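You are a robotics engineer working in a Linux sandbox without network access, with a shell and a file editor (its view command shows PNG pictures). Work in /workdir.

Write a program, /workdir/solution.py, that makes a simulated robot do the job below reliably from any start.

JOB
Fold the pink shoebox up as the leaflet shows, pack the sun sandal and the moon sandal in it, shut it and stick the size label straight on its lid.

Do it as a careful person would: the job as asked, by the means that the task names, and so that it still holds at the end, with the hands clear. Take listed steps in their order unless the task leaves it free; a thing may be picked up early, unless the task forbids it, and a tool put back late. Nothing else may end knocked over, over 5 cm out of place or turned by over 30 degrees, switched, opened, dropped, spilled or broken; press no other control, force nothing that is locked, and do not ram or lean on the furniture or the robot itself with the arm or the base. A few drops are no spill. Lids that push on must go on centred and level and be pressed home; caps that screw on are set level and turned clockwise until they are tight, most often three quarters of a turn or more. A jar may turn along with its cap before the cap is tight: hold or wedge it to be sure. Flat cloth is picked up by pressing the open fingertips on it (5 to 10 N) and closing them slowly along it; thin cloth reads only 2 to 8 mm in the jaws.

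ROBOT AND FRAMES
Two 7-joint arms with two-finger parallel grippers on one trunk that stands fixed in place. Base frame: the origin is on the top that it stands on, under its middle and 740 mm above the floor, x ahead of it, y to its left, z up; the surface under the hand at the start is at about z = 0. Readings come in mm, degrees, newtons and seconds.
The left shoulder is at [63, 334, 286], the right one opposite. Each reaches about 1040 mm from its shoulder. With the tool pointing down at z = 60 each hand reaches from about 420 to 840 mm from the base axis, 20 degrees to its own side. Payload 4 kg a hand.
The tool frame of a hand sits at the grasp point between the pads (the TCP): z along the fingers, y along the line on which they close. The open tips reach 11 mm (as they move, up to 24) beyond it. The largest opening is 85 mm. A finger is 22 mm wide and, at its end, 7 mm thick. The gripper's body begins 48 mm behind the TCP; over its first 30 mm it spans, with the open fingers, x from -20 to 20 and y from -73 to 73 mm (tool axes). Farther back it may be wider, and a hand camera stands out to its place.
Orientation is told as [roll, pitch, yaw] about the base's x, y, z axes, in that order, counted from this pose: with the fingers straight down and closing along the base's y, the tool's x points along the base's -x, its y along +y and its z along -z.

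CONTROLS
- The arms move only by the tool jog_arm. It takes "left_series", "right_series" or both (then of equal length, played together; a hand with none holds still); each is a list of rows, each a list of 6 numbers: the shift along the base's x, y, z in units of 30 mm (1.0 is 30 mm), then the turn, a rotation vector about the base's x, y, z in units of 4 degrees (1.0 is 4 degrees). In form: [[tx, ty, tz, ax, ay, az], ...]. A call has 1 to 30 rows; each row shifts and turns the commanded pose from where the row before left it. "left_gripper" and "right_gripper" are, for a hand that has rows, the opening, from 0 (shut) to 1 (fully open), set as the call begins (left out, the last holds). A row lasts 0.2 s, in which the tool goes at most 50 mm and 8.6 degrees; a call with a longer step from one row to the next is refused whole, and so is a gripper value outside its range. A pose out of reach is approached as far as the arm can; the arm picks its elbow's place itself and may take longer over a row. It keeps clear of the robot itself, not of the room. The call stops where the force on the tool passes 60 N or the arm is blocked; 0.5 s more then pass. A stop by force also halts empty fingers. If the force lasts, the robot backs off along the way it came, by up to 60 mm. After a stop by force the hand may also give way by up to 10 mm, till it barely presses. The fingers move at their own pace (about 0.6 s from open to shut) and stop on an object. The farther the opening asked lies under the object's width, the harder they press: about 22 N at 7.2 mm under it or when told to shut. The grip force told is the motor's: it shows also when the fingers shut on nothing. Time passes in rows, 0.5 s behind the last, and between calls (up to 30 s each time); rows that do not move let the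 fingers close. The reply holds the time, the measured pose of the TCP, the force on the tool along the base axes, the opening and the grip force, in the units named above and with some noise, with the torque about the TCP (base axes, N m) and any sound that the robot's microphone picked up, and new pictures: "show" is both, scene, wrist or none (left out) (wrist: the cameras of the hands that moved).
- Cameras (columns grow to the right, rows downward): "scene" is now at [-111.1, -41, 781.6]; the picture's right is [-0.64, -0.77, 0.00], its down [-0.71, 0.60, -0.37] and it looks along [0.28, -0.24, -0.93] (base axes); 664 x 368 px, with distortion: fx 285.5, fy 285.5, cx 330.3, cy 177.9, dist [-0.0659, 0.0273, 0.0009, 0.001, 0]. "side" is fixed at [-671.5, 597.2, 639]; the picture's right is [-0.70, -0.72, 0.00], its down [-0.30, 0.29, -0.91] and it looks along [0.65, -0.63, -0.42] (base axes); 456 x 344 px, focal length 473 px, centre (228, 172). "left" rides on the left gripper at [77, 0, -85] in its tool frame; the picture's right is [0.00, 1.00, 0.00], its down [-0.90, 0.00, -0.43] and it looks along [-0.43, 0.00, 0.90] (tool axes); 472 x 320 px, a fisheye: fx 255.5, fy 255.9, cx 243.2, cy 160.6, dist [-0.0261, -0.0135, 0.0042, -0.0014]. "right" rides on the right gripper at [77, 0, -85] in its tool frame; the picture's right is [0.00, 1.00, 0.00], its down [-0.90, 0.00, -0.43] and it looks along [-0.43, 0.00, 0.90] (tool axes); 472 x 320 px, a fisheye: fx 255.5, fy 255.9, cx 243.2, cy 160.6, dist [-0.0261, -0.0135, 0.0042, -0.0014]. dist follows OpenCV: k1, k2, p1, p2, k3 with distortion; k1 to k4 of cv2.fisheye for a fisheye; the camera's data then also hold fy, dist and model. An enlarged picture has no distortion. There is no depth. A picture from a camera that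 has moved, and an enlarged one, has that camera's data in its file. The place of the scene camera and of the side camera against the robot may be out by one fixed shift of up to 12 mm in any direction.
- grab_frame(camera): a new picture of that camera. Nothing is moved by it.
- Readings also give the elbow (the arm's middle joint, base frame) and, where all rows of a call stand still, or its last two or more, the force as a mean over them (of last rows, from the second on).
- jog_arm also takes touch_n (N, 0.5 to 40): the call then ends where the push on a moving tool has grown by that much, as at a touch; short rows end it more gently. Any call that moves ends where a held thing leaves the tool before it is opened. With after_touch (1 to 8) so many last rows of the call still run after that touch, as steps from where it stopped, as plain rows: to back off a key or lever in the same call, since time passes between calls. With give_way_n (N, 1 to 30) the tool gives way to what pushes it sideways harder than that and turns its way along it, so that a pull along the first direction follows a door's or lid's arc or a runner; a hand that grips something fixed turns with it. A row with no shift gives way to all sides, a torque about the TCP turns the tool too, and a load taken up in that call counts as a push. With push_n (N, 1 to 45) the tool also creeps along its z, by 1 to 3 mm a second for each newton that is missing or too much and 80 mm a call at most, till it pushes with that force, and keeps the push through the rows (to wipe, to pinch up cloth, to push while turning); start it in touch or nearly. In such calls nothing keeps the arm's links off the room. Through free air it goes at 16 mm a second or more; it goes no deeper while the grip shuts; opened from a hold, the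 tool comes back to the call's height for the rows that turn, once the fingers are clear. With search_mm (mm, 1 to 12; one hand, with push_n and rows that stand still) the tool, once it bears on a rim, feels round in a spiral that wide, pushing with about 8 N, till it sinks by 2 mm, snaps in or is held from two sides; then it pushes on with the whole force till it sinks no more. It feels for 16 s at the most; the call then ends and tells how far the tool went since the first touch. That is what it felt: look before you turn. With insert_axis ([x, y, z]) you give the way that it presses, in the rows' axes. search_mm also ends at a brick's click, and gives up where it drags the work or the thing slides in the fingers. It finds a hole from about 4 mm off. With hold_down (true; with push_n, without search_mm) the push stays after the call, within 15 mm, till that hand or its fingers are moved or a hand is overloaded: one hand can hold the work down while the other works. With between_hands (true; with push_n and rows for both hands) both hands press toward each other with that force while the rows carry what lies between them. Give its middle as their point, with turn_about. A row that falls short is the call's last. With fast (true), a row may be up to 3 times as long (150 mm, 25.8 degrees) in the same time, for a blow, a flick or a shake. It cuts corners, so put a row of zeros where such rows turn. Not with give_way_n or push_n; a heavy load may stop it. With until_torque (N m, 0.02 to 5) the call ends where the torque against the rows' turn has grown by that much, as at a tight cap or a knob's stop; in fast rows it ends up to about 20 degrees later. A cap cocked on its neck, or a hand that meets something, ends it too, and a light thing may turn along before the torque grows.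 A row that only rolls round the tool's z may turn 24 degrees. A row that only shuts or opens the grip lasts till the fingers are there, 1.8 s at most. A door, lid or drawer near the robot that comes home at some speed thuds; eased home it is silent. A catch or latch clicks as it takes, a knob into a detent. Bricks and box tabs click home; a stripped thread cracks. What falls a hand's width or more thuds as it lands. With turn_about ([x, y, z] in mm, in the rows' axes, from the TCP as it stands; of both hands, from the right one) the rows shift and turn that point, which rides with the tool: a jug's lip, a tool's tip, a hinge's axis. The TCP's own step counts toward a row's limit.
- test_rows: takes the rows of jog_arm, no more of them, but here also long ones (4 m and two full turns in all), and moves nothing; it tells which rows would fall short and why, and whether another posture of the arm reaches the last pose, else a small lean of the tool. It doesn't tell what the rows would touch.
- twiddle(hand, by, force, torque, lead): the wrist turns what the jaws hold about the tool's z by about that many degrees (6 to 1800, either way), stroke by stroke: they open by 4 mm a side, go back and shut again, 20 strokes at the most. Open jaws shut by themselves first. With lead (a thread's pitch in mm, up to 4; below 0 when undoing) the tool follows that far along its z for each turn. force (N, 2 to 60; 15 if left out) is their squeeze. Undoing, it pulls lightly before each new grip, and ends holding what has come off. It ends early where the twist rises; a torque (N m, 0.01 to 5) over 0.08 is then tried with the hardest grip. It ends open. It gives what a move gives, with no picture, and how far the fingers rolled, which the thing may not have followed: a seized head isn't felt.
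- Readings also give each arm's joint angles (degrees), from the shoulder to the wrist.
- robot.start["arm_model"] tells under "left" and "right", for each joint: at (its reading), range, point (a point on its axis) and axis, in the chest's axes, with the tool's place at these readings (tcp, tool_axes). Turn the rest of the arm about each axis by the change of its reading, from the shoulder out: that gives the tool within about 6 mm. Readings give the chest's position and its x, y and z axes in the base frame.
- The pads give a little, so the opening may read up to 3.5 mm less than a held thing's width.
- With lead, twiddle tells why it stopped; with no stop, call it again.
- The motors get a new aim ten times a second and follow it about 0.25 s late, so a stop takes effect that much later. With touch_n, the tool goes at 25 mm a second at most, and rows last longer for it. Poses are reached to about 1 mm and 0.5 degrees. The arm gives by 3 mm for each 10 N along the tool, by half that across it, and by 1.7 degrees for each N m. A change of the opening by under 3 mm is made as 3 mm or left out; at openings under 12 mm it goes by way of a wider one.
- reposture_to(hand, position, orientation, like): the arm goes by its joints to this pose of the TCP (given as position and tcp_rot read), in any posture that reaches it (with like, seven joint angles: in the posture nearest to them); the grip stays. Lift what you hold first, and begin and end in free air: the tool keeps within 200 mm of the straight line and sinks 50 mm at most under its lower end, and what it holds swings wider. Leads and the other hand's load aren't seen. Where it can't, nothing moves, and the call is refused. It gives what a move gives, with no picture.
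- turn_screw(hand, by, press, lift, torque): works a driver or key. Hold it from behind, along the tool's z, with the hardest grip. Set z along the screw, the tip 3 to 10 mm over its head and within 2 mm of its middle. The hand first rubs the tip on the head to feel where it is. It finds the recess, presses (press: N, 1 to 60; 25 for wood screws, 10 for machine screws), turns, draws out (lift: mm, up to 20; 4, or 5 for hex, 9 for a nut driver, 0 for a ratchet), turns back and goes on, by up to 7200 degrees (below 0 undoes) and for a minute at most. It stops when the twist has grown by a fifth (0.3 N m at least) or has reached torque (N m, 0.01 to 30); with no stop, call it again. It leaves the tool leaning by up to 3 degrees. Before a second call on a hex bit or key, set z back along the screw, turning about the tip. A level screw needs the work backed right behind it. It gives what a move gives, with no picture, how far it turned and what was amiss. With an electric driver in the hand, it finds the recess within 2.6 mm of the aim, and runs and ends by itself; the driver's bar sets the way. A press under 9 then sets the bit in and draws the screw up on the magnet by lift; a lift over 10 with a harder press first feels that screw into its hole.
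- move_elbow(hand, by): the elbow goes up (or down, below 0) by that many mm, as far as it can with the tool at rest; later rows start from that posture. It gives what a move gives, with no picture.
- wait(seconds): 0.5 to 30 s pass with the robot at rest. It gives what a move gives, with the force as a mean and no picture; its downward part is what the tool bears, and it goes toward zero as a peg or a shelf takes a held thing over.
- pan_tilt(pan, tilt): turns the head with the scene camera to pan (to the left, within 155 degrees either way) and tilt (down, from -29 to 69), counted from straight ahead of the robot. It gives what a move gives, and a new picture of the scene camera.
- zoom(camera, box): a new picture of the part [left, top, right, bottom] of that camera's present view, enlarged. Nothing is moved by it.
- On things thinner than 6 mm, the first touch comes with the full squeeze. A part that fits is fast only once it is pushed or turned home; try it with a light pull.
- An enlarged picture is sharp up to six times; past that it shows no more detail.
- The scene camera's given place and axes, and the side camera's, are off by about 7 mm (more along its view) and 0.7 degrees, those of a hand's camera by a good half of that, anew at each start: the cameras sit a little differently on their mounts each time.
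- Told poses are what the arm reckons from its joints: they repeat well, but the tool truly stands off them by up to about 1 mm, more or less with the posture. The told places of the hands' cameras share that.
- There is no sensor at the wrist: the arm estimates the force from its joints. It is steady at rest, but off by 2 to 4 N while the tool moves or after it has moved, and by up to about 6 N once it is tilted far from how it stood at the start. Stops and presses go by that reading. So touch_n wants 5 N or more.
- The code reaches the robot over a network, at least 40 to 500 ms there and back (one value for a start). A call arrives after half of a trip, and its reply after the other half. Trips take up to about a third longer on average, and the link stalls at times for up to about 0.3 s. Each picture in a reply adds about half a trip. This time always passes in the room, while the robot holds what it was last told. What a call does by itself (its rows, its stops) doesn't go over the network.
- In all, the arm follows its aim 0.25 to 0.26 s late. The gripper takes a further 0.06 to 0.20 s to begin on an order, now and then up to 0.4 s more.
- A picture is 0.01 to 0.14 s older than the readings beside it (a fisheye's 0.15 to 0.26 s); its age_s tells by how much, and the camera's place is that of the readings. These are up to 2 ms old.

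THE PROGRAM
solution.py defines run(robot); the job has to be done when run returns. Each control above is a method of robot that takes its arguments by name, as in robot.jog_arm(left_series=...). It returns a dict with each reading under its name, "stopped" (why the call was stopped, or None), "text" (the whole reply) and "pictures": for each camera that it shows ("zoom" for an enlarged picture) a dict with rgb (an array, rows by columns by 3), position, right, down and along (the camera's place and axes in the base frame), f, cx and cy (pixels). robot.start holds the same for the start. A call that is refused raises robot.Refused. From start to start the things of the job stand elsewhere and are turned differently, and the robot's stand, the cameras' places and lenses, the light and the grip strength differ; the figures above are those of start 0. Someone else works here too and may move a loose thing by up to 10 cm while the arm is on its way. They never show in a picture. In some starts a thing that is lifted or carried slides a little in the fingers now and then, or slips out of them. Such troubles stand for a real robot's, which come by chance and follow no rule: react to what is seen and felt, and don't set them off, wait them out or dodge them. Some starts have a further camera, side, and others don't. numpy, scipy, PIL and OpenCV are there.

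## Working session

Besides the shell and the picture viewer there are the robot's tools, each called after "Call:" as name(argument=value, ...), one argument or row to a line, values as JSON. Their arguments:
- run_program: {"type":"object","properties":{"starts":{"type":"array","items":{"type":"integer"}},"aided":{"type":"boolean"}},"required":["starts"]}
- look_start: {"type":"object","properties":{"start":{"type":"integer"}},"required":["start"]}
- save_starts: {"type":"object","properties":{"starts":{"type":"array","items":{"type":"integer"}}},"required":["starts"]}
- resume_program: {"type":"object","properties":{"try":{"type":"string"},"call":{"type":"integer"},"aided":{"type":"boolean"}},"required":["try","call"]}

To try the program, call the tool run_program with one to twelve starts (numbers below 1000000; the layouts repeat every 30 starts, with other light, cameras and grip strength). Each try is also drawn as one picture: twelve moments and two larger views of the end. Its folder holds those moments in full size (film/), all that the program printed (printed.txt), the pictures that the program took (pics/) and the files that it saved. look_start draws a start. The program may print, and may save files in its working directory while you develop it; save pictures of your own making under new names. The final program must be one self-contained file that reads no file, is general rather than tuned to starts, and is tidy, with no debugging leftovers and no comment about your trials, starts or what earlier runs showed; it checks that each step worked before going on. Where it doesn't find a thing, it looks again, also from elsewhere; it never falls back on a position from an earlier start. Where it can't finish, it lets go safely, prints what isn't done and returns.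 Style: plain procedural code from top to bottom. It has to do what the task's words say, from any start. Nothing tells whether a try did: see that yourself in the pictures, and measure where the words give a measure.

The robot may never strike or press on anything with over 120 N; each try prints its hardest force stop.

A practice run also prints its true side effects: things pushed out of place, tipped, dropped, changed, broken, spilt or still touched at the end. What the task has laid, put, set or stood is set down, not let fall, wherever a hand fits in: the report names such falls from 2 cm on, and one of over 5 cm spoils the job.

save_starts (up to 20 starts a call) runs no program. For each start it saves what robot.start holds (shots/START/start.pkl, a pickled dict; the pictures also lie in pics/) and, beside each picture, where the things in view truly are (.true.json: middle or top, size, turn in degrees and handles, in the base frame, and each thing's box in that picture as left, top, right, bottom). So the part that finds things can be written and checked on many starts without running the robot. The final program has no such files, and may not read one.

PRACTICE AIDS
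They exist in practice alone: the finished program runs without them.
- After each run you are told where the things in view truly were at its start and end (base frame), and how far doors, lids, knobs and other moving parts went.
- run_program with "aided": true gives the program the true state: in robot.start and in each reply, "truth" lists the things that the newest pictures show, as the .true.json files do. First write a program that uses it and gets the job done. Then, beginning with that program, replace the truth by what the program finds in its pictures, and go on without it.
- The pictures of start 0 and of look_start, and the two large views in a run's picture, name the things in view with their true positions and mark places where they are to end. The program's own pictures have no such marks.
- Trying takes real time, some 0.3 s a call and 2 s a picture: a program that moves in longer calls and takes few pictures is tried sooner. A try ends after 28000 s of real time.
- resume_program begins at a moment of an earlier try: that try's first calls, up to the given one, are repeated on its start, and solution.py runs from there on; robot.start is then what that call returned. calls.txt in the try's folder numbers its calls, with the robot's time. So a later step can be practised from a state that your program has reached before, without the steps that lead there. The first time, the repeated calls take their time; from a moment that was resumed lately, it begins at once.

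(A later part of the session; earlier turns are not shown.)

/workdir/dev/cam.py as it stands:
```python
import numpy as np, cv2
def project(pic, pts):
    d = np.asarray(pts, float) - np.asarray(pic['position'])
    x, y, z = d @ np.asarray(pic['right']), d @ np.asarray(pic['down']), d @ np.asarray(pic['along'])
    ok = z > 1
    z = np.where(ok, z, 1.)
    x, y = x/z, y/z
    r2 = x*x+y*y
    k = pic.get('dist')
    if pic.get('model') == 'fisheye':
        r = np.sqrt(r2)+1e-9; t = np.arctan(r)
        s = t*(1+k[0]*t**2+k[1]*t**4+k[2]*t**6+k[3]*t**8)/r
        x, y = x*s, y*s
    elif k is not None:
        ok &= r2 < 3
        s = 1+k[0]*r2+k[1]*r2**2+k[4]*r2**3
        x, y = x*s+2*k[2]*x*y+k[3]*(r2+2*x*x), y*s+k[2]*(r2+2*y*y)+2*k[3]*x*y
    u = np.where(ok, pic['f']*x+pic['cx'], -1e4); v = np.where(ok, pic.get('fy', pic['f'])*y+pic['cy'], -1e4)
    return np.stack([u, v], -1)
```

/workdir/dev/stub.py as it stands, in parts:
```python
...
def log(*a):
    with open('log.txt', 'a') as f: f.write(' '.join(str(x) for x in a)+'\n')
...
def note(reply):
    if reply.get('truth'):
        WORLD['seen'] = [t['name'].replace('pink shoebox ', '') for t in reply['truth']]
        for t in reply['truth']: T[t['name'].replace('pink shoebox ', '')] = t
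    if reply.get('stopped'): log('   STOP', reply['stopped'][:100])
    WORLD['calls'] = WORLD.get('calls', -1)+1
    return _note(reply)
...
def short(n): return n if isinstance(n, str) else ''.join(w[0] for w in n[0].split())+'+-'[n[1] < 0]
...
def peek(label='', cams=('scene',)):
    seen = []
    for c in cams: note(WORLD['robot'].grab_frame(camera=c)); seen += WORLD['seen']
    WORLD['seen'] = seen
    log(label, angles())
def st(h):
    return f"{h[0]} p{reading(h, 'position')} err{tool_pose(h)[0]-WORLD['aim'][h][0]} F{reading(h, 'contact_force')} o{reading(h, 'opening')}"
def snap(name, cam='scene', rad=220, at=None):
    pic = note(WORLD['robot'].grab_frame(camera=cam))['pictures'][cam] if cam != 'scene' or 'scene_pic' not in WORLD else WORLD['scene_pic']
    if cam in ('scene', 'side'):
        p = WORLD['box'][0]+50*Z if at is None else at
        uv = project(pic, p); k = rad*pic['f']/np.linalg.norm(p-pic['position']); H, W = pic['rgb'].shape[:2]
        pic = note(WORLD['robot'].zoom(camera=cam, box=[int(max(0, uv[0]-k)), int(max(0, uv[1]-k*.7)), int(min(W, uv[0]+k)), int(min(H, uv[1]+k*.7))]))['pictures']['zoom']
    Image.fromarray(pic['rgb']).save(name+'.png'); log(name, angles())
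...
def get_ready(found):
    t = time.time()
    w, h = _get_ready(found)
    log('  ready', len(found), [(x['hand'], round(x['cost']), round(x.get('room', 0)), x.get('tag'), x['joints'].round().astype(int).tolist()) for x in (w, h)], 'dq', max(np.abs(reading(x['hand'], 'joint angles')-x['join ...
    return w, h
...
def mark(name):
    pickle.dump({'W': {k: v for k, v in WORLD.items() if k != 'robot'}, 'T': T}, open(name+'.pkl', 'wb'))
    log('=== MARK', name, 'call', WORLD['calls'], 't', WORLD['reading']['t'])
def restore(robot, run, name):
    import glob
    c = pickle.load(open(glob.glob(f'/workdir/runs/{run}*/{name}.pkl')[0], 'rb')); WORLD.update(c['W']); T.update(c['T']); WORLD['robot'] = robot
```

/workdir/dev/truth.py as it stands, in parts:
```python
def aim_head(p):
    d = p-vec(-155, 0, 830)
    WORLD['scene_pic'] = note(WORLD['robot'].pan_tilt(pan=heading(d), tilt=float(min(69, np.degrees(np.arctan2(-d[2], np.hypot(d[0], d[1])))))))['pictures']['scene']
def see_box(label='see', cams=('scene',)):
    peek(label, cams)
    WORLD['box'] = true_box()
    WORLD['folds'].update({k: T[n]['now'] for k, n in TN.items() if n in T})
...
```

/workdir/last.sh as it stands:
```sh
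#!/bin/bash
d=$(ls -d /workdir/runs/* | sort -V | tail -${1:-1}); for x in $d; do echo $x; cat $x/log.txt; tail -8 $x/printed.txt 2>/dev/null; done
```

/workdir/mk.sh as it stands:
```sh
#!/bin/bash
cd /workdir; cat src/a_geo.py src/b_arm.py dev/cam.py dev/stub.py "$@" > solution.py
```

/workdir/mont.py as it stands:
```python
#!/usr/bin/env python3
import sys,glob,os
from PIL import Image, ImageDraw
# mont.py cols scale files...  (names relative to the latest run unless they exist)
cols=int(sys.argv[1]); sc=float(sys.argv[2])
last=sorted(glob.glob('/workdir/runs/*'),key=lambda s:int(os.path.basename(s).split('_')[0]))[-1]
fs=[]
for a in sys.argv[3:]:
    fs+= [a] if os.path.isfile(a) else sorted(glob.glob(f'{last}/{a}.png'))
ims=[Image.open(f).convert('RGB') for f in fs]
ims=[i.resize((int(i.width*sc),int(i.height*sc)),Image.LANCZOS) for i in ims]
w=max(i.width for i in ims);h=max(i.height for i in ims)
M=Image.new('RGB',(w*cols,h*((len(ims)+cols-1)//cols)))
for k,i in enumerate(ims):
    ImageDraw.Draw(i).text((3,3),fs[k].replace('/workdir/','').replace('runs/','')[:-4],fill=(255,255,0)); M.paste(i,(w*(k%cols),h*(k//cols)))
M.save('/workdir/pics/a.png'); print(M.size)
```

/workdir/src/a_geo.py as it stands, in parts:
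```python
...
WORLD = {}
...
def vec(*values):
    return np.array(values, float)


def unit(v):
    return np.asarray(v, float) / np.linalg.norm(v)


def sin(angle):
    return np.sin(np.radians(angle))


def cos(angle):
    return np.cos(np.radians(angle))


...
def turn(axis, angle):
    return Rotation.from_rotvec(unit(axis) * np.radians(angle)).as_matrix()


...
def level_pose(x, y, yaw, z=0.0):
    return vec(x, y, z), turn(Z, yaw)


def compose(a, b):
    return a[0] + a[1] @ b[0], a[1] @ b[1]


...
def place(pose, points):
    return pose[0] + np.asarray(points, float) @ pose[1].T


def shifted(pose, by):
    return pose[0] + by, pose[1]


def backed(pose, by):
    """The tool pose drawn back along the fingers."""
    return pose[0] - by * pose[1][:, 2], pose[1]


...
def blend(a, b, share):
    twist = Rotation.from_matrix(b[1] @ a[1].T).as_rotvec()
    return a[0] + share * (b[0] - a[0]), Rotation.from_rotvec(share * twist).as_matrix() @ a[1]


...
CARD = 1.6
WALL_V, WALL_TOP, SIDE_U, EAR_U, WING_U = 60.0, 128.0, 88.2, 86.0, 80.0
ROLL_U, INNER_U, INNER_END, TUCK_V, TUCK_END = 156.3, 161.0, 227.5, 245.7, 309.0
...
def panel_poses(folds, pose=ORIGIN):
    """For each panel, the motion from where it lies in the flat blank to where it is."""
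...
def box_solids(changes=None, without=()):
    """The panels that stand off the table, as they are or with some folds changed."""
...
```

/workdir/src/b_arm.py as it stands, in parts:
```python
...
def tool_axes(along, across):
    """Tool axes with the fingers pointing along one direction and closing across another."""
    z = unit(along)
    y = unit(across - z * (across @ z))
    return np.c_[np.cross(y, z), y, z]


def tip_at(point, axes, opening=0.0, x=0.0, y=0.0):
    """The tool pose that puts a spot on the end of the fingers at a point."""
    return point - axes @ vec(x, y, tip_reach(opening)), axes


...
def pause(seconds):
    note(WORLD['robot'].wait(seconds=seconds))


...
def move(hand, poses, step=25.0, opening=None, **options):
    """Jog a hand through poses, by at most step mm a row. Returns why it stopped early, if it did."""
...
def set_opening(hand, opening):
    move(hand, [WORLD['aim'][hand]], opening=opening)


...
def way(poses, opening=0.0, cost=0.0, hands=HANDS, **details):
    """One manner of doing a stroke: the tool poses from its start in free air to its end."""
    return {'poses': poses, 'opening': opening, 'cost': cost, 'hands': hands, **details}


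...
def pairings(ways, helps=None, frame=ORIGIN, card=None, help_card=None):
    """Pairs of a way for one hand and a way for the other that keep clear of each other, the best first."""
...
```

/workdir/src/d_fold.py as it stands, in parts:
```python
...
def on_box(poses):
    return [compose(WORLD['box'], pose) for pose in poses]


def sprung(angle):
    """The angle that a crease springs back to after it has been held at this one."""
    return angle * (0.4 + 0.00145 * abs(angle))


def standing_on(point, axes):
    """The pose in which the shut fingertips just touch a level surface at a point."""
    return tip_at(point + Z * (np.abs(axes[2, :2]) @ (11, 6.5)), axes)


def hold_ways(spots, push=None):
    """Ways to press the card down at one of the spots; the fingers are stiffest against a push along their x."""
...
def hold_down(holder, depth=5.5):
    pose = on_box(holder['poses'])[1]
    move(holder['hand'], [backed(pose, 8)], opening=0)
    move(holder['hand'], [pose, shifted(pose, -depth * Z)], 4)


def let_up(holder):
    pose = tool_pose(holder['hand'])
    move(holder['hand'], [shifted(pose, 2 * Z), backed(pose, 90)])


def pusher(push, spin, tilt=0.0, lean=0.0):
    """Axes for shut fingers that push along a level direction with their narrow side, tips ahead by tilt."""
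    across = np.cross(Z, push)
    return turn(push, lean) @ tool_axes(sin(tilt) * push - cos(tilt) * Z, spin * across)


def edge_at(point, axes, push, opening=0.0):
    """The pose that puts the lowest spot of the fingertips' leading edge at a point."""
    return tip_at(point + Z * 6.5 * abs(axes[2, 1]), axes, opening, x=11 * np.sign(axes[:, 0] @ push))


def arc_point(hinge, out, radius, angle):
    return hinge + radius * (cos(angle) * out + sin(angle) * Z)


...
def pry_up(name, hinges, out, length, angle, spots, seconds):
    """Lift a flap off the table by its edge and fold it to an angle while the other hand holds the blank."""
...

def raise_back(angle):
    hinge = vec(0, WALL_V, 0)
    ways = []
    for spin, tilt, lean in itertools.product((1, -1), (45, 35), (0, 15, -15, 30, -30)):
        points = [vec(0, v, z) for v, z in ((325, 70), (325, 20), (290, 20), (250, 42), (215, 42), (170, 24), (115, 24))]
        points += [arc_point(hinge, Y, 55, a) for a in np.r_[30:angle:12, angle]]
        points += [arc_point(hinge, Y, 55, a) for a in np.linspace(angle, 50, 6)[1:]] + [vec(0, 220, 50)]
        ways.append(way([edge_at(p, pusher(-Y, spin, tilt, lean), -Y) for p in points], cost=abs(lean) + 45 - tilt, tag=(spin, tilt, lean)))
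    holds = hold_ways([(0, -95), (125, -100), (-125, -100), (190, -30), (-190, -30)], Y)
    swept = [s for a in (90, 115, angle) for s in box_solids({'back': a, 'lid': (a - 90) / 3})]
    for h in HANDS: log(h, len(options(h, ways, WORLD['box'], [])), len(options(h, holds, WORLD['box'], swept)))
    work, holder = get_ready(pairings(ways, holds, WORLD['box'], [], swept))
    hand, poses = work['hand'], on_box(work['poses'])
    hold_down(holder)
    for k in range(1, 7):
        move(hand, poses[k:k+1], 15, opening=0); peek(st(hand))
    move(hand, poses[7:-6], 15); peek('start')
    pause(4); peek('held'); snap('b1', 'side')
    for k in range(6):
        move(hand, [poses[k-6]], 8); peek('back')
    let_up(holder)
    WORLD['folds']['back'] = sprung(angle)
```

Call:
resume_program(
  try="023_start3",
  call=33,
  aided=true,
)

```text
start 3: the program ran to its end; ended at 192 s after 75 calls; force stops 2, the hardest at 60 N; side effects: none; picture: runs/024_start3/film.png
truly, at the start (base frame, mm): pink shoebox middle [306.0, 490.0, 1.0], turned 173.0 degrees; sun sandal middle [332.0, 55.0, 14.0], turned -19.0 degrees; pink shoebox inside top [305.0, 486.0, 2.0], turned 173.0 degrees; moon sandal middle [38.0, 145.0, 14.0], turned -13.0 degrees; size label middle [299.0, 723.0, 75.0], turned 101.0 degrees; label feeder middle [263.0, 716.0, 38.0], turned 101.0 degrees; pink shoebox right front ear middle [206.0, 596.0, 1.0], turned to -0.0 degrees (shut 90.0, open 0.0); pink shoebox right wall top middle [148.0, 510.0, 1.0], turned to 0.0 degrees (shut 90.0, open 0.0); pink shoebox right outer wall middle [185.0, 506.0, 1.0], turned to -0.0 degrees (shut 90.0, open 0.0); pink shoebox right inner wall middle [113.0, 515.0, 1.0], turned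 to 0.0 degrees (shut 90.0, open 0.0); pink shoebox front wall middle [318.0, 583.0, 1.0], turned to 0.0 degrees (shut 90.0, open 0.0); pink shoebox tuck flap middle [271.0, 216.0, 1.0], turned to -0.0 degrees (shut 90.0, open 0.0); pink shoebox left lid wing middle [387.0, 290.0, 1.0], turned to 0.0 degrees (shut 90.0, open 0.0); pink shoebox right back ear middle [182.0, 413.0, 1.0], turned to 0.0 degrees (shut 90.0, open 0.0); pink shoebox lid middle [282.0, 304.0, 1.0], turned to 0.0 degrees (shut 90.0, open 0.0); pink shoebox left front ear middle [430.0, 567.0, 1.0], turned to -0.0 degrees (shut 90.0, open 0.0)
truly, at the end (base frame, mm): pink shoebox middle [308.0, 443.0, 1.0], turned 178.0 degrees; sun sandal middle [380.0, -400.0, 14.0], turned 90.0 degrees; pink shoebox inside top [308.0, 439.0, 2.0], turned 178.0 degrees; moon sandal middle [380.0, -481.0, 14.0], turned -90.0 degrees; size label middle [299.0, 723.0, 75.0], turned 101.0 degrees; pink shoebox left front ear middle [424.0, 532.0, 2.0], turned to 1.2 degrees (shut 90.0, open 0.0); pink shoebox left outer wall middle [430.0, 439.0, 1.0], turned to -0.0 degrees (shut 90.0, open 0.0); pink shoebox left wall top middle [467.0, 438.0, 1.0], turned to 0.3 degrees (shut 90.0, open 0.0); pink shoebox left inner wall middle [502.0, 436.0, 1.0], turned to 0.1 degrees (shut 90.0, open 0.0); pink shoebox front wall middle [311.0, 537.0, 1.0], turned to 0.6 degrees (shut 90.0, open 0.0); pink shoebox tuck flap middle [302.0, 256.0, 136.0], turned to -16.7 degrees (shut 90.0, open 0.0); pink shoebox left lid wing middle [409.0, 291.0, 58.0], turned to 0.7 degrees (shut 90.0, open 0.0); pink shoebox lid middle [303.0, 295.0, 56.0], turned to 70.0 degrees (shut 90.0, open 0.0); pink shoebox left back ear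 middle [417.0, 347.0, 2.0], turned to 1.2 degrees (shut 90.0, open 0.0); pink shoebox right lid wing middle [197.0, 299.0, 58.0], turned to 0.8 degrees (shut 90.0, open 0.0); pink shoebox back wall middle [305.0, 349.0, 1.0], turned to -0.0 degrees (shut 90.0, open 0.0)
truly, parts that move: pink shoebox right front ear turns from 90 (shut) to 0 (open) degrees: -0 at the start, -0 to 0.3 on the way, 0.3 at the end; pink shoebox right wall top turns from 90 (shut) to 0 (open) degrees: 0 at the start, 0 to 0 on the way, 0 at the end; pink shoebox right outer wall turns from 90 (shut) to 0 (open) degrees: -0 at the start, -0 to 0.1 on the way, -0 at the end; pink shoebox right inner wall turns from 90 (shut) to 0 (open) degrees: 0 at the start, 0 to 0 on the way, 0 at the end; pink shoebox front wall turns from 90 (shut) to 0 (open) degrees: 0 at the start, 0 to 5.2 on the way, 0.6 at the end; pink shoebox tuck flap turns from 90 (shut) to 0 (open) degrees: -0 at the start, -16.9 to 68 on the way, -16.7 at the end; pink shoebox left lid wing turns from 90 (shut) to 0 (open) degrees: 0 at the start, 0 to 0.9 on the way, 0.7 at the end; pink shoebox right back ear turns from 90 (shut) to 0 (open) degrees: 0 at the start, 0 to 1.3 on the way, 0.7 at the end
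```

```bash
cd /workdir; ./last.sh | grep -v ready
```

```text
/workdir/runs/024_start3
   STOP stopped in row 3 (left hand): the force on the tool passed its limit at 60 N (the readings are from 
l p[238.  138.   25.7] err[0. 0. 0.] F[0.  0.1 3. ] o0.0
drag [260.1 148.    0. ] 168 #39 t84 box[298.0, 327.0, 1.0] y163.0 t0 
  follow [-1. -6.  0.] [ -20. -190.    0.] turn 0.0 5.609218378233862
l p[346.9  67.9  25.3] err[-2.9 -1.1  8.5] F[-7.8  1.3 21.9] o0.0
drag [322.3 327.6   0. ] -174 #45 t96 box[358.0, 329.0, 1.0] y177.0 t0 
  follow [126.8  -9.8   0. ] [130. -10.   0.] turn 15.0 23.566450744401834
l p[301.3 409.6  27.4] err[ 3.7 -0.5  3.6] F[ 4.9 -1.1 11.1] o0.0
drag [306.4 330.3   0. ] -169 #51 t105 box[297.0, 331.0, 1.0] y-178.0 t0 
  follow [-67.7   2.    0. ] [-70.   0.   0.] turn 4.790610042638491 13.257506461367257
l p[366.4 103.4  25.5] err[-1.  -2.8  5.7] F[-4.9 -2.  13.5] o0.0
drag [304.9 358.6   0. ] -166 #57 t116 box[318.0, 359.0, 1.0] y-170.0 t0 
  follow [57.6 32.1  0. ] [60. 35.  0.] turn 8.117101269851531 11.61934573329657
=== MARK a call 57 t 116.0
r p[375.7  45.3  23.9] err[ 1.  -4.9  0.7] F[ 3.4 -7.8  2.5] o0.0 l p[344.  219.9  27.7] err[0.4 0.3 5.1] F[-1.2  1.9 15.7] o0.0
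held #66 t141 box[317.0, 361.0, 1.0] y-170.0 t0 tuck=68
see #69 t144 box[317.0, 361.0, 1.0] y-170.0 t0 tuck=36
=== MARK b call 69 t 144.5
left 118 260
right 176 69
r p[379.8  17.3  28.6] err[-0.4  0.4 -0.7] F[ 0.7  1.  -3.6] o0.0 #76 t162 box[317.0, 361.0, 1.0] y-170.0 t0 tuck=36
r p[373.6  51.7  29.2] err[-0.3  0.4 -0.1] F[ 2.1  0.9 -5.4] o0.0 #78 t163 box[317.0, 361.0, 1.0] y-170.0 t0 tuck=36
r p[366.7  91.   51.9] err[0.  0.4 0.6] F[ 0.4  0.5 -4.5] o0.0 #80 t165 box[317.0, 366.0, 3.0] y-170.0 t2 front=2 back=4 lid=4 tuck=39
r p[360.5 125.   51.6] err[ 0.2 -0.   0.3] F[ 0.1 -2.8 -5. ] o0.0 #82 t167 box[316.0, 367.0, 7.0] y-171.0 t5 front=5 back=6 lid=6 tuck=37
r p[352.5 168.6  34.2] err[ 0.3 -0.7  0.9] F[-0.4 -3.8 -3.5] o0.0 #84 t168 box[314.0, 368.0, 1.0] y-172.0 t0 back=3 lid=35 tuck=23
r p[341.9 222.6  33.1] err[-0.4 -0.8 -0.2] F[ 0.2 -4.4 -2.3] o0.0 #86 t170 box[312.0, 404.0, 1.0] y-173.0 t0 lid=46 tuck=20
start #88 t173 box[308.0, 444.0, 1.0] y178.0 t0 back=6 lid=128 tuck=-17
held #90 t178 box[308.0, 444.0, 1.0] y178.0 t0 back=5 lid=128 tuck=-17
b1 #92 t178 box[308.0, 444.0, 1.0] y178.0 t0 back=5 lid=128 tuck=-17
back #94 t180 box[308.0, 444.0, 1.0] y178.0 t0 back=3 lid=106 tuck=-17
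back #96 t181 box[308.0, 444.0, 1.0] y178.0 t0 back=2 lid=88 tuck=-17
back #98 t183 box[308.0, 444.0, 1.0] y178.0 t0 lid=74 tuck=-17
back #100 t184 box[308.0, 444.0, 1.0] y178.0 t0 lid=70 tuck=-17
back #102 t186 box[308.0, 444.0, 1.0] y178.0 t0 lid=70 tuck=-17
back #104 t190 box[308.0, 443.0, 1.0] y178.0 t0 lid=70 tuck=-17
see #106 t192 box[308.0, 443.0, 1.0] y178.0 t0 lid=70 tuck=-17
b2 #108 t192 box[308.0, 443.0, 1.0] y178.0 t0 lid=70 tuck=-17
=== MARK c call 108 t 191.6
```

```bash
cd /workdir; python3 - <<'EOF'
s=open('/workdir/src/d_fold.py').read()
a=s.index('def raise_back')
s=s[:a]+'''def raise_back(angle):
    hinge = vec(0, WALL_V, 0)
    track = [(265, 15), (265, 4), (215, 5), (212, 15), (210, 25), (205, 40), (165, 40), (130, 36), (100, 34), (75, 34), (55, 36)]
    track += [(55, a) for a in np.r_[48:angle:12, angle]] + [(55, a) for a in np.linspace(angle, 50, 6)[1:]] + [(170, 17)]
    ways = []
    for spin, tilt, lean in itertools.product((1, -1), (45, 35), (0, 15, -15, 30, -30)):
        axes = pusher(-Y, spin, tilt, lean)
        ways.append(way([edge_at(arc_point(hinge, Y, *spot), axes, -Y) for spot in track], cost=abs(lean) + 45 - tilt, tag=(spin, tilt, lean)))
    holds = hold_ways([(0, -42), (60, -42), (-60, -42)], Y)
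    swept = [s for a in (90, 105, 120) for s in box_solids({'back': a, 'tuck': 0})]
    work, holder = get_ready(pairings(ways, holds, WORLD['box'], [], swept))
    hand, poses = work['hand'], on_box(work['poses'])
    hold_down(holder); log(st(holder['hand']))
    for k in range(1, 11):
        move(hand, poses[k:k+1], 15, opening=0); peek(track[k])
        if k in (5, 10): snap('b0%d' % k, 'side')
    move(hand, poses[11:-6], 15); peek('start')
    pause(4); peek('held'); snap('b1', 'side')
    for k in range(6):
        move(hand, [poses[k-6]], 8); peek('back')
    let_up(holder)
    WORLD['folds']['back'] = sprung(angle)


'''
open('/workdir/src/d_fold.py','w').write(s)
EOF
sed -i "s/reply\['stopped'\]\[:100\]/reply['stopped'][:250]/" dev/stub.py
cat > dev/e1.py <<'EOF'
def run(robot):
    restore(robot, '024_start3', 'b')
    raise_back(138); see_box(); snap('b2', 'side')
    mark('c')
EOF
./mk.sh dev/truth.py src/d_fold.py dev/e1.py; python3 dev/fake.py runs/024_start3/b.pkl 2>&1 | tail; sed -n 66,71p runs/024_start3/calls.txt
```

```text
  ready 6 [('right', 5, 48, (-1, 45, 0), [21, 43, 0, 119, 98, -44, -26]), ('left', 12, 39, ((0, -42), 90, -40), [-60, 38, 0, 116, -29, 61, -19])] dq 0.0 real 1
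l p[306.6 417.6  21.7] err[ 0. -0.  0.] F[ 0.  0. 15.] o0.0
see
sim time 45.90310518652932 calls 25
66 140.8 s grab_frame
67 142.9 s jog_arm
68 144.5 s jog_arm
69 144.7 s grab_frame
70 150.0 s reposture_to
71 153.6 s reposture_to
```

Call:
resume_program(
  try="024_start3",
  call=69,
  aided=true,
)

```text
start 3: the program ran to its end; ended at 197 s after 51 calls; force stops 1, the hardest at 60 N; side effects: tb box flap is still touched; picture: runs/025_start3/film.png
truly, at the start (base frame, mm): pink shoebox middle [306.0, 490.0, 1.0], turned 173.0 degrees; sun sandal middle [332.0, 55.0, 14.0], turned -19.0 degrees; pink shoebox inside top [305.0, 486.0, 2.0], turned 173.0 degrees; moon sandal middle [38.0, 145.0, 14.0], turned -13.0 degrees; size label middle [299.0, 723.0, 75.0], turned 101.0 degrees; label feeder middle [263.0, 716.0, 38.0], turned 101.0 degrees; pink shoebox right front ear middle [206.0, 596.0, 1.0], turned to -0.0 degrees (shut 90.0, open 0.0); pink shoebox right wall top middle [148.0, 510.0, 1.0], turned to 0.0 degrees (shut 90.0, open 0.0); pink shoebox right outer wall middle [185.0, 506.0, 1.0], turned to -0.0 degrees (shut 90.0, open 0.0); pink shoebox right inner wall middle [113.0, 515.0, 1.0], turned to 0.0 degrees (shut 90.0, open 0.0); pink shoebox front wall middle [318.0, 583.0, 1.0], turned to 0.0 degrees (shut 90.0, open 0.0); pink shoebox tuck flap middle [271.0, 216.0, 1.0], turned to -0.0 degrees (shut 90.0, open 0.0); pink shoebox left lid wing middle [387.0, 290.0, 1.0], turned to 0.0 degrees (shut 90.0, open 0.0); pink shoebox right back ear middle [182.0, 413.0, 1.0], turned to 0.0 degrees (shut 90.0, open 0.0); pink shoebox lid middle [282.0, 304.0, 1.0], turned to 0.0 degrees (shut 90.0, open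 0.0); pink shoebox left front ear middle [430.0, 567.0, 1.0], turned to -0.0 degrees (shut 90.0, open 0.0)
truly, at the end (base frame, mm): pink shoebox middle [318.0, 361.0, 3.0], turned -170.0 degrees; sun sandal middle [380.0, -400.0, 14.0], turned 90.0 degrees; pink shoebox inside top [318.0, 357.0, 4.0], turned -170.0 degrees; moon sandal middle [380.0, -481.0, 14.0], turned -90.0 degrees; size label middle [299.0, 723.0, 75.0], turned 101.0 degrees; pink shoebox tuck flap middle [365.0, 103.0, 42.0], turned to 49.9 degrees (shut 90.0, open 0.0); pink shoebox lid middle [351.0, 177.0, 8.0], turned to 7.3 degrees (shut 90.0, open 0.0); pink shoebox front wall middle [301.0, 453.0, 7.0], turned to 0.1 degrees (shut 90.0, open 0.0); pink shoebox right lid wing middle [247.0, 157.0, 9.0], turned to 0.8 degrees (shut 90.0, open 0.0); pink shoebox left lid wing middle [455.0, 195.0, 9.0], turned to 0.7 degrees (shut 90.0, open 0.0); pink shoebox right front ear middle [190.0, 431.0, 7.0], turned to 0.3 degrees (shut 90.0, open 0.0); pink shoebox left front ear middle [412.0, 472.0, 7.0], turned to 0.3 degrees (shut 90.0, open 0.0); pink shoebox back wall middle [335.0, 268.0, 1.0], turned to 2.3 degrees (shut 90.0, open 0.0); pink shoebox right outer wall middle [197.0, 339.0, 3.0], turned to 0.0 degrees (shut 90.0, open 0.0); pink shoebox left outer wall middle [438.0, 383.0, 3.0], turned to 0.0 degrees (shut 90.0, open 0.0); pink shoebox right back ear middle [223.0, 249.0, 1.0], turned to 0.6 degrees (shut 90.0, open 0.0)
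truly, parts that move: pink shoebox right front ear turns from 90 (shut) to 0 (open) degrees: -0 at the start, -0 to 0.3 on the way, 0.3 at the end; pink shoebox right wall top turns from 90 (shut) to 0 (open) degrees: 0 at the start, 0 to 0 on the way, 0 at the end; pink shoebox right outer wall turns from 90 (shut) to 0 (open) degrees: -0 at the start, -0 to 0.1 on the way, 0 at the end; pink shoebox right inner wall turns from 90 (shut) to 0 (open) degrees: 0 at the start, 0 to 0 on the way, 0 at the end; pink shoebox front wall turns from 90 (shut) to 0 (open) degrees: 0 at the start, 0 to 0.1 on the way, 0.1 at the end; pink shoebox tuck flap turns from 90 (shut) to 0 (open) degrees: -0 at the start, -0 to 141.5 on the way, 49.9 at the end; pink shoebox left lid wing turns from 90 (shut) to 0 (open) degrees: 0 at the start, 0 to 0.9 on the way, 0.7 at the end; pink shoebox right back ear turns from 90 (shut) to 0 (open) degrees: 0 at the start, 0 to 1.3 on the way, 0.6 at the end
```

```bash
cd /workdir; ./last.sh | grep -v ready; ./mont.py 2 1 'b*'
```

```text
/workdir/runs/025_start3
l p[306.7 417.7  26.9] err[0.1 0.1 5.2] F[-0.5  2.7 12.8] o0.0
(265, 4) #76 t161 box[318.0, 361.0, 1.0] y-170.0 t0 tuck=36
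(215, 5) #78 t163 box[318.0, 361.0, 1.0] y-170.0 t0 tuck=36
(212, 15) #80 t164 box[318.0, 361.0, 1.0] y-170.0 t0 back=6 lid=5 tuck=38
(210, 25) #82 t166 box[318.0, 361.0, 1.0] y-170.0 t0 back=12 lid=10 tuck=42
(205, 40) #84 t168 box[318.0, 361.0, 1.0] y-170.0 t0 back=23 lid=15 tuck=51
b05 #86 t168 box[318.0, 361.0, 1.0] y-170.0 t0 back=23 lid=15 tuck=51
(165, 40) #88 t170 box[318.0, 361.0, 1.0] y-170.0 t0 lid=45 tuck=93
(130, 36) #90 t171 box[318.0, 361.0, 1.0] y-170.0 t0 lid=20 tuck=141
(100, 34) #92 t172 box[318.0, 361.0, 1.0] y-170.0 t0 back=2 lid=14 tuck=72
(75, 34) #94 t174 box[318.0, 361.0, 1.0] y-170.0 t0 lid=13 tuck=91
(55, 36) #96 t175 box[318.0, 361.0, 1.0] y-170.0 t0 lid=12 tuck=110
b010 #98 t175 box[318.0, 361.0, 1.0] y-170.0 t0 lid=12 tuck=110
start #100 t178 box[318.0, 361.0, 1.0] y-170.0 t0 back=4 lid=17 tuck?110
held #102 t183 box[318.0, 361.0, 1.0] y-170.0 t0 back=4 lid=17 tuck?110
b1 #104 t183 box[318.0, 361.0, 1.0] y-170.0 t0 back=4 lid=17 tuck?110
back #106 t185 box[318.0, 361.0, 1.0] y-170.0 t0 back=4 lid=17 tuck?110
back #108 t186 box[318.0, 361.0, 1.0] y-170.0 t0 back=4 lid=17 tuck?110
back #110 t188 box[318.0, 361.0, 1.0] y-170.0 t0 back=4 lid=17 tuck?110
back #112 t189 box[318.0, 361.0, 1.0] y-170.0 t0 back=4 lid=17 tuck=72
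back #114 t191 box[318.0, 361.0, 1.0] y-170.0 t0 back=4 lid=15 tuck=67
back #116 t195 box[318.0, 361.0, 1.0] y-170.0 t0 lid=7 tuck=50
see #118 t197 box[318.0, 361.0, 3.0] y-170.0 t2 back=2 lid=7 tuck=50
b2 #120 t197 box[318.0, 361.0, 3.0] y-170.0 t2 back=2 lid=7 tuck=50
=== MARK c call 120 t 196.8
(912, 688)
```

```bash
cd /workdir
python3 - <<'EOF'
s=open('/workdir/src/d_fold.py').read()
a=s.index('def raise_back')
s=s[:a]+'''def pinch_on(name, folds, spot, out, spin, lean=0.0):
    """The pose, in the box's frame, in which the fingertips pinch a panel at a spot of the flat blank."""
    axes = turn(Z, lean) @ tool_axes(-out, spin * Z)
    return compose(panel_poses({**WORLD['folds'], **folds})[name], tip_at(vec(*spot, CARD / 2), axes))


def pull_lid_up():
    """Take the tuck flap and draw lid and back wall upright with it."""
    start = max(WORLD['folds']['tuck'], 65)
    ways = []
    for spin, lean in itertools.product((1, -1), (0, 15, -15, 30, -30)):
        poses = [pinch_on('tuck', {'back': a, 'lid': 0, 'tuck': np.interp(a, (0, 95), (start, 5))},
                          (0, TUCK_END - 28), Y, spin, lean) for a in np.linspace(0, 95, 9)]
        ends = [pinch_on('tuck', {'back': a, 'lid': 0, 'tuck': 95 - a}, (0, TUCK_END - 28), Y, spin, lean) for a in (80, 65, 52)]
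        ways.append(way([backed(poses[0], 60)] + poses + ends + [backed(ends[-1], 60)], 40, abs(lean) / 2, tag=(spin, lean)))
    swept = [s for a in (60, 95) for s in box_solids({'back': a, 'tuck': 0})]
    work, holder = get_ready(pairings(ways, hold_ways([(0, -20), (0, 10)], Y), WORLD['box'], [], swept))
    hand, poses = work['hand'], on_box(work['poses'])
    hold_down(holder)
    move(hand, poses[:2], opening=40)
    set_opening(hand, 0); peek(st(hand))
    move(hand, poses[2:6], 15); peek(st(hand))
    move(hand, poses[6:-4], 15); peek(st(hand))
    pause(3); snap('p1', 'side')
    move(hand, poses[-4:-1], 15); peek(st(hand))
    set_opening(hand, 40)
    move(hand, poses[-1:])
    let_up(holder)
    WORLD['folds'].update(back=50, tuck=30)


def bend_back_wall(angle):
    hinge, start = vec(0, WALL_V, 0), WORLD['folds']['back']
    ways = []
    for spin, tilt, lean in itertools.product((1, -1), (45, 35), (0, 15, -15, 30, -30)):
        def pose(a):
            return edge_at(arc_point(hinge, Y, 52, a), pusher(-Y, spin, np.interp(a, (60, 110), (tilt, 20)), lean), -Y)
        away = shifted(pose(start), 70 * Y)
        poses = [away] + [pose(a) for a in np.r_[start:angle:12, angle]] + [pose(a) for a in np.linspace(angle, 70, 5)[1:]]
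        ways.append(way(poses + [shifted(poses[-1], 40 * Y)], cost=abs(lean) + 45 - tilt, tag=(spin, tilt, lean)))
    swept = [s for a in (90, 105, 120) for s in box_solids({'back': a, 'tuck': 0})]
    work, holder = get_ready(pairings(ways, hold_ways([(0, -35), (60, -35), (-60, -35)], Y), WORLD['box'], [], swept))
    hand, poses = work['hand'], on_box(work['poses'])
    hold_down(holder)
    move(hand, poses[:2], 15, opening=0); peek('touch')
    move(hand, poses[2:-5], 10); peek('start')
    pause(4); snap('b1', 'side')
    move(hand, poses[-5:], 10)
    let_up(holder)
    WORLD['folds']['back'] = sprung(angle)


def slide_box(goal):
    """Take the box by its front wall and slide it to another place."""
    ways, start = [], WORLD['box']
    for u, spin, lean in itertools.product((35, -35), (1, -1), (0, 15, -15, 30, -30)):
        grip = pinch_on('front', {}, (u, -92), -Y, spin, lean)
        poses = [compose(blend(start, goal, share), grip) for share in np.linspace(0, 1, 10)]
        ways.append(way([backed(poses[0], 70)] + poses + [backed(poses[-1], 70)], 40, abs(lean) / 2, tag=(u, spin, lean)))
    work, _ = get_ready(pairings(ways, card=[]))
    hand, poses = work['hand'], work['poses']
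    move(hand, poses[:2], opening=40)
    set_opening(hand, 0)
    move(hand, poses[2:-1], 20)
    set_opening(hand, 40)
    move(hand, poses[-1:])
    WORLD['box'] = goal


def fold_ear(wall, side, angle):
    """Push an ear round with the fingertips, low down so that its wall stays upright."""
    name, toward = (wall + ' ear', side), 1 if wall == 'front' else -1
    start = WORLD['folds'][name]
    hinge = vec(side * EAR_U, -toward * (WALL_V + 1), 0)
    angles = np.r_[start - 20, start:angle:12, angle, np.linspace(angle, sprung(angle) - 10, 4)[1:]]
    leans = ((0, 0), (15, 0), (0, 15), (-15, 0), (0, -15)) if wall == 'front' else ((32, 0), (45, 0), (35, -15))
    ways = []
    for (outward, ahead), spin, twist in itertools.product(leans, range(0, 360, 45), (0, 90, -90)):
        poses = []
        for a in angles:
            share = np.clip((a - 30) / 70, 0, 1) if wall == 'back' else 0
            top = unit((side * sin(outward * (1 - share)), toward * sin(ahead + share * (20 - ahead)), cos(outward * (1 - share))))
            axes = tool_axes(-top, turn(Z, spin + twist * np.clip(a / 110, 0, 1)) @ Y)
            out, push = vec(side * cos(a), toward * sin(a), 0), vec(-side * sin(a), toward * cos(a), 0)
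            poses.append(standing_on(hinge + 38 * out - (np.abs(push @ axes[:, :2]) @ (11, 6.5) + 1) * push + 12 * Z, axes))
        ways.append(way([backed(poses[0], 90)] + poses + [backed(poses[-1], 90)],
                        cost=(abs(outward) + abs(ahead)) / 5 + abs(twist) / 30, tag=(outward, ahead, spin, twist)))
    holds = hold_ways([(-side * 30, 0), (-side * 190, 0), (-side * 140, 0)])
    work, holder = get_ready(pairings(ways, holds, WORLD['box'], box_solids(without=[name])))
    hand, poses = work['hand'], on_box(work['poses'])
    hold_down(holder)
    move(hand, poses[:2], opening=0)
    move(hand, poses[2:7], 10); peek('mid')
    move(hand, poses[7:-4], 10)
    pause(3); snap('e' + short(name))
    move(hand, poses[-4:])
    let_up(holder)
    WORLD['folds'][name] = sprung(angle)


'''
open('/workdir/src/d_fold.py','w').write(s)
EOF
cat > dev/e1.py <<'EOF'
def run(robot):
    restore(robot, '024_start3', 'a')
    pry_up('tuck', [vec(0, TUCK_V, 0)], Y, TUCK_END-TUCK_V, 100, [(0, -20)], 2); see_box()
    pull_lid_up(); see_box(); mark('b')
    bend_back_wall(140); see_box(); snap('b2', 'side'); mark('c')
    pry_up('front', [vec(u, -WALL_V, 0) for u in (35, -35)], -Y, 67.6, 140, [(0, 20)], 4); see_box(); mark('d')
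    slide_box(level_pose(270, 80, -100)); aim_head(WORLD['box'][0]); see_box(); mark('e')
    for wall, side in itertools.product(('front', 'back'), (1, -1)):
        fold_ear(wall, side, 135); see_box()
    mark('f')
EOF
./mk.sh dev/truth.py src/d_fold.py dev/e1.py; python3 dev/fake.py runs/024_start3/a.pkl 2>&1 | tail -30
```

```text
  ready 25 [('right', 7, 55, (1, 0), [49, 38, 0, 97, 0, 45, -128]), ('left', 10, 58, ((0, -20), 90, -20), [-40, 21, 0, 131, -26, 42, -39])] dq 0.0 real 1
r p[374.7  50.2  23.2] err[-0. -0. -0.] F[ 0.  0. 15.] o0.0 l p[312.9 386.8  22.6] err[ 0. -0.  0.] F[ 0.  0. 15.] o0.0
see
Traceback (most recent call last):
  File "/workdir/dev/fake.py", line 48, in <module>
    r = Fake(G, sys.argv[1]); G['run'](r); print('sim time', r.t, 'calls', r.n)
                              ~~~~~~~~^^^
  File "solution.py", line 879, in run
    pull_lid_up(); see_box(); mark('b')
    ~~~~~~~~~~~^^
  File "solution.py", line 792, in pull_lid_up
    work, holder = get_ready(pairings(ways, hold_ways([(0, -20), (0, 10)], Y), WORLD['box'], [], swept))
                   ~~~~~~~~~^^^^^^^^^^^^^^^^^^^^^^^^^^^^^^^^^^^^^^^^^^^^^^^^^^^^^^^^^^^^^^^^^^^^^^^^^^^^
  File "solution.py", line 619, in get_ready
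    w, h = _get_ready(found)
           ~~~~~~~~~~^^^^^^^
  File "solution.py", line 554, in get_ready
    raise RuntimeError('the hands find no way to the work')
RuntimeError: the hands find no way to the work
```

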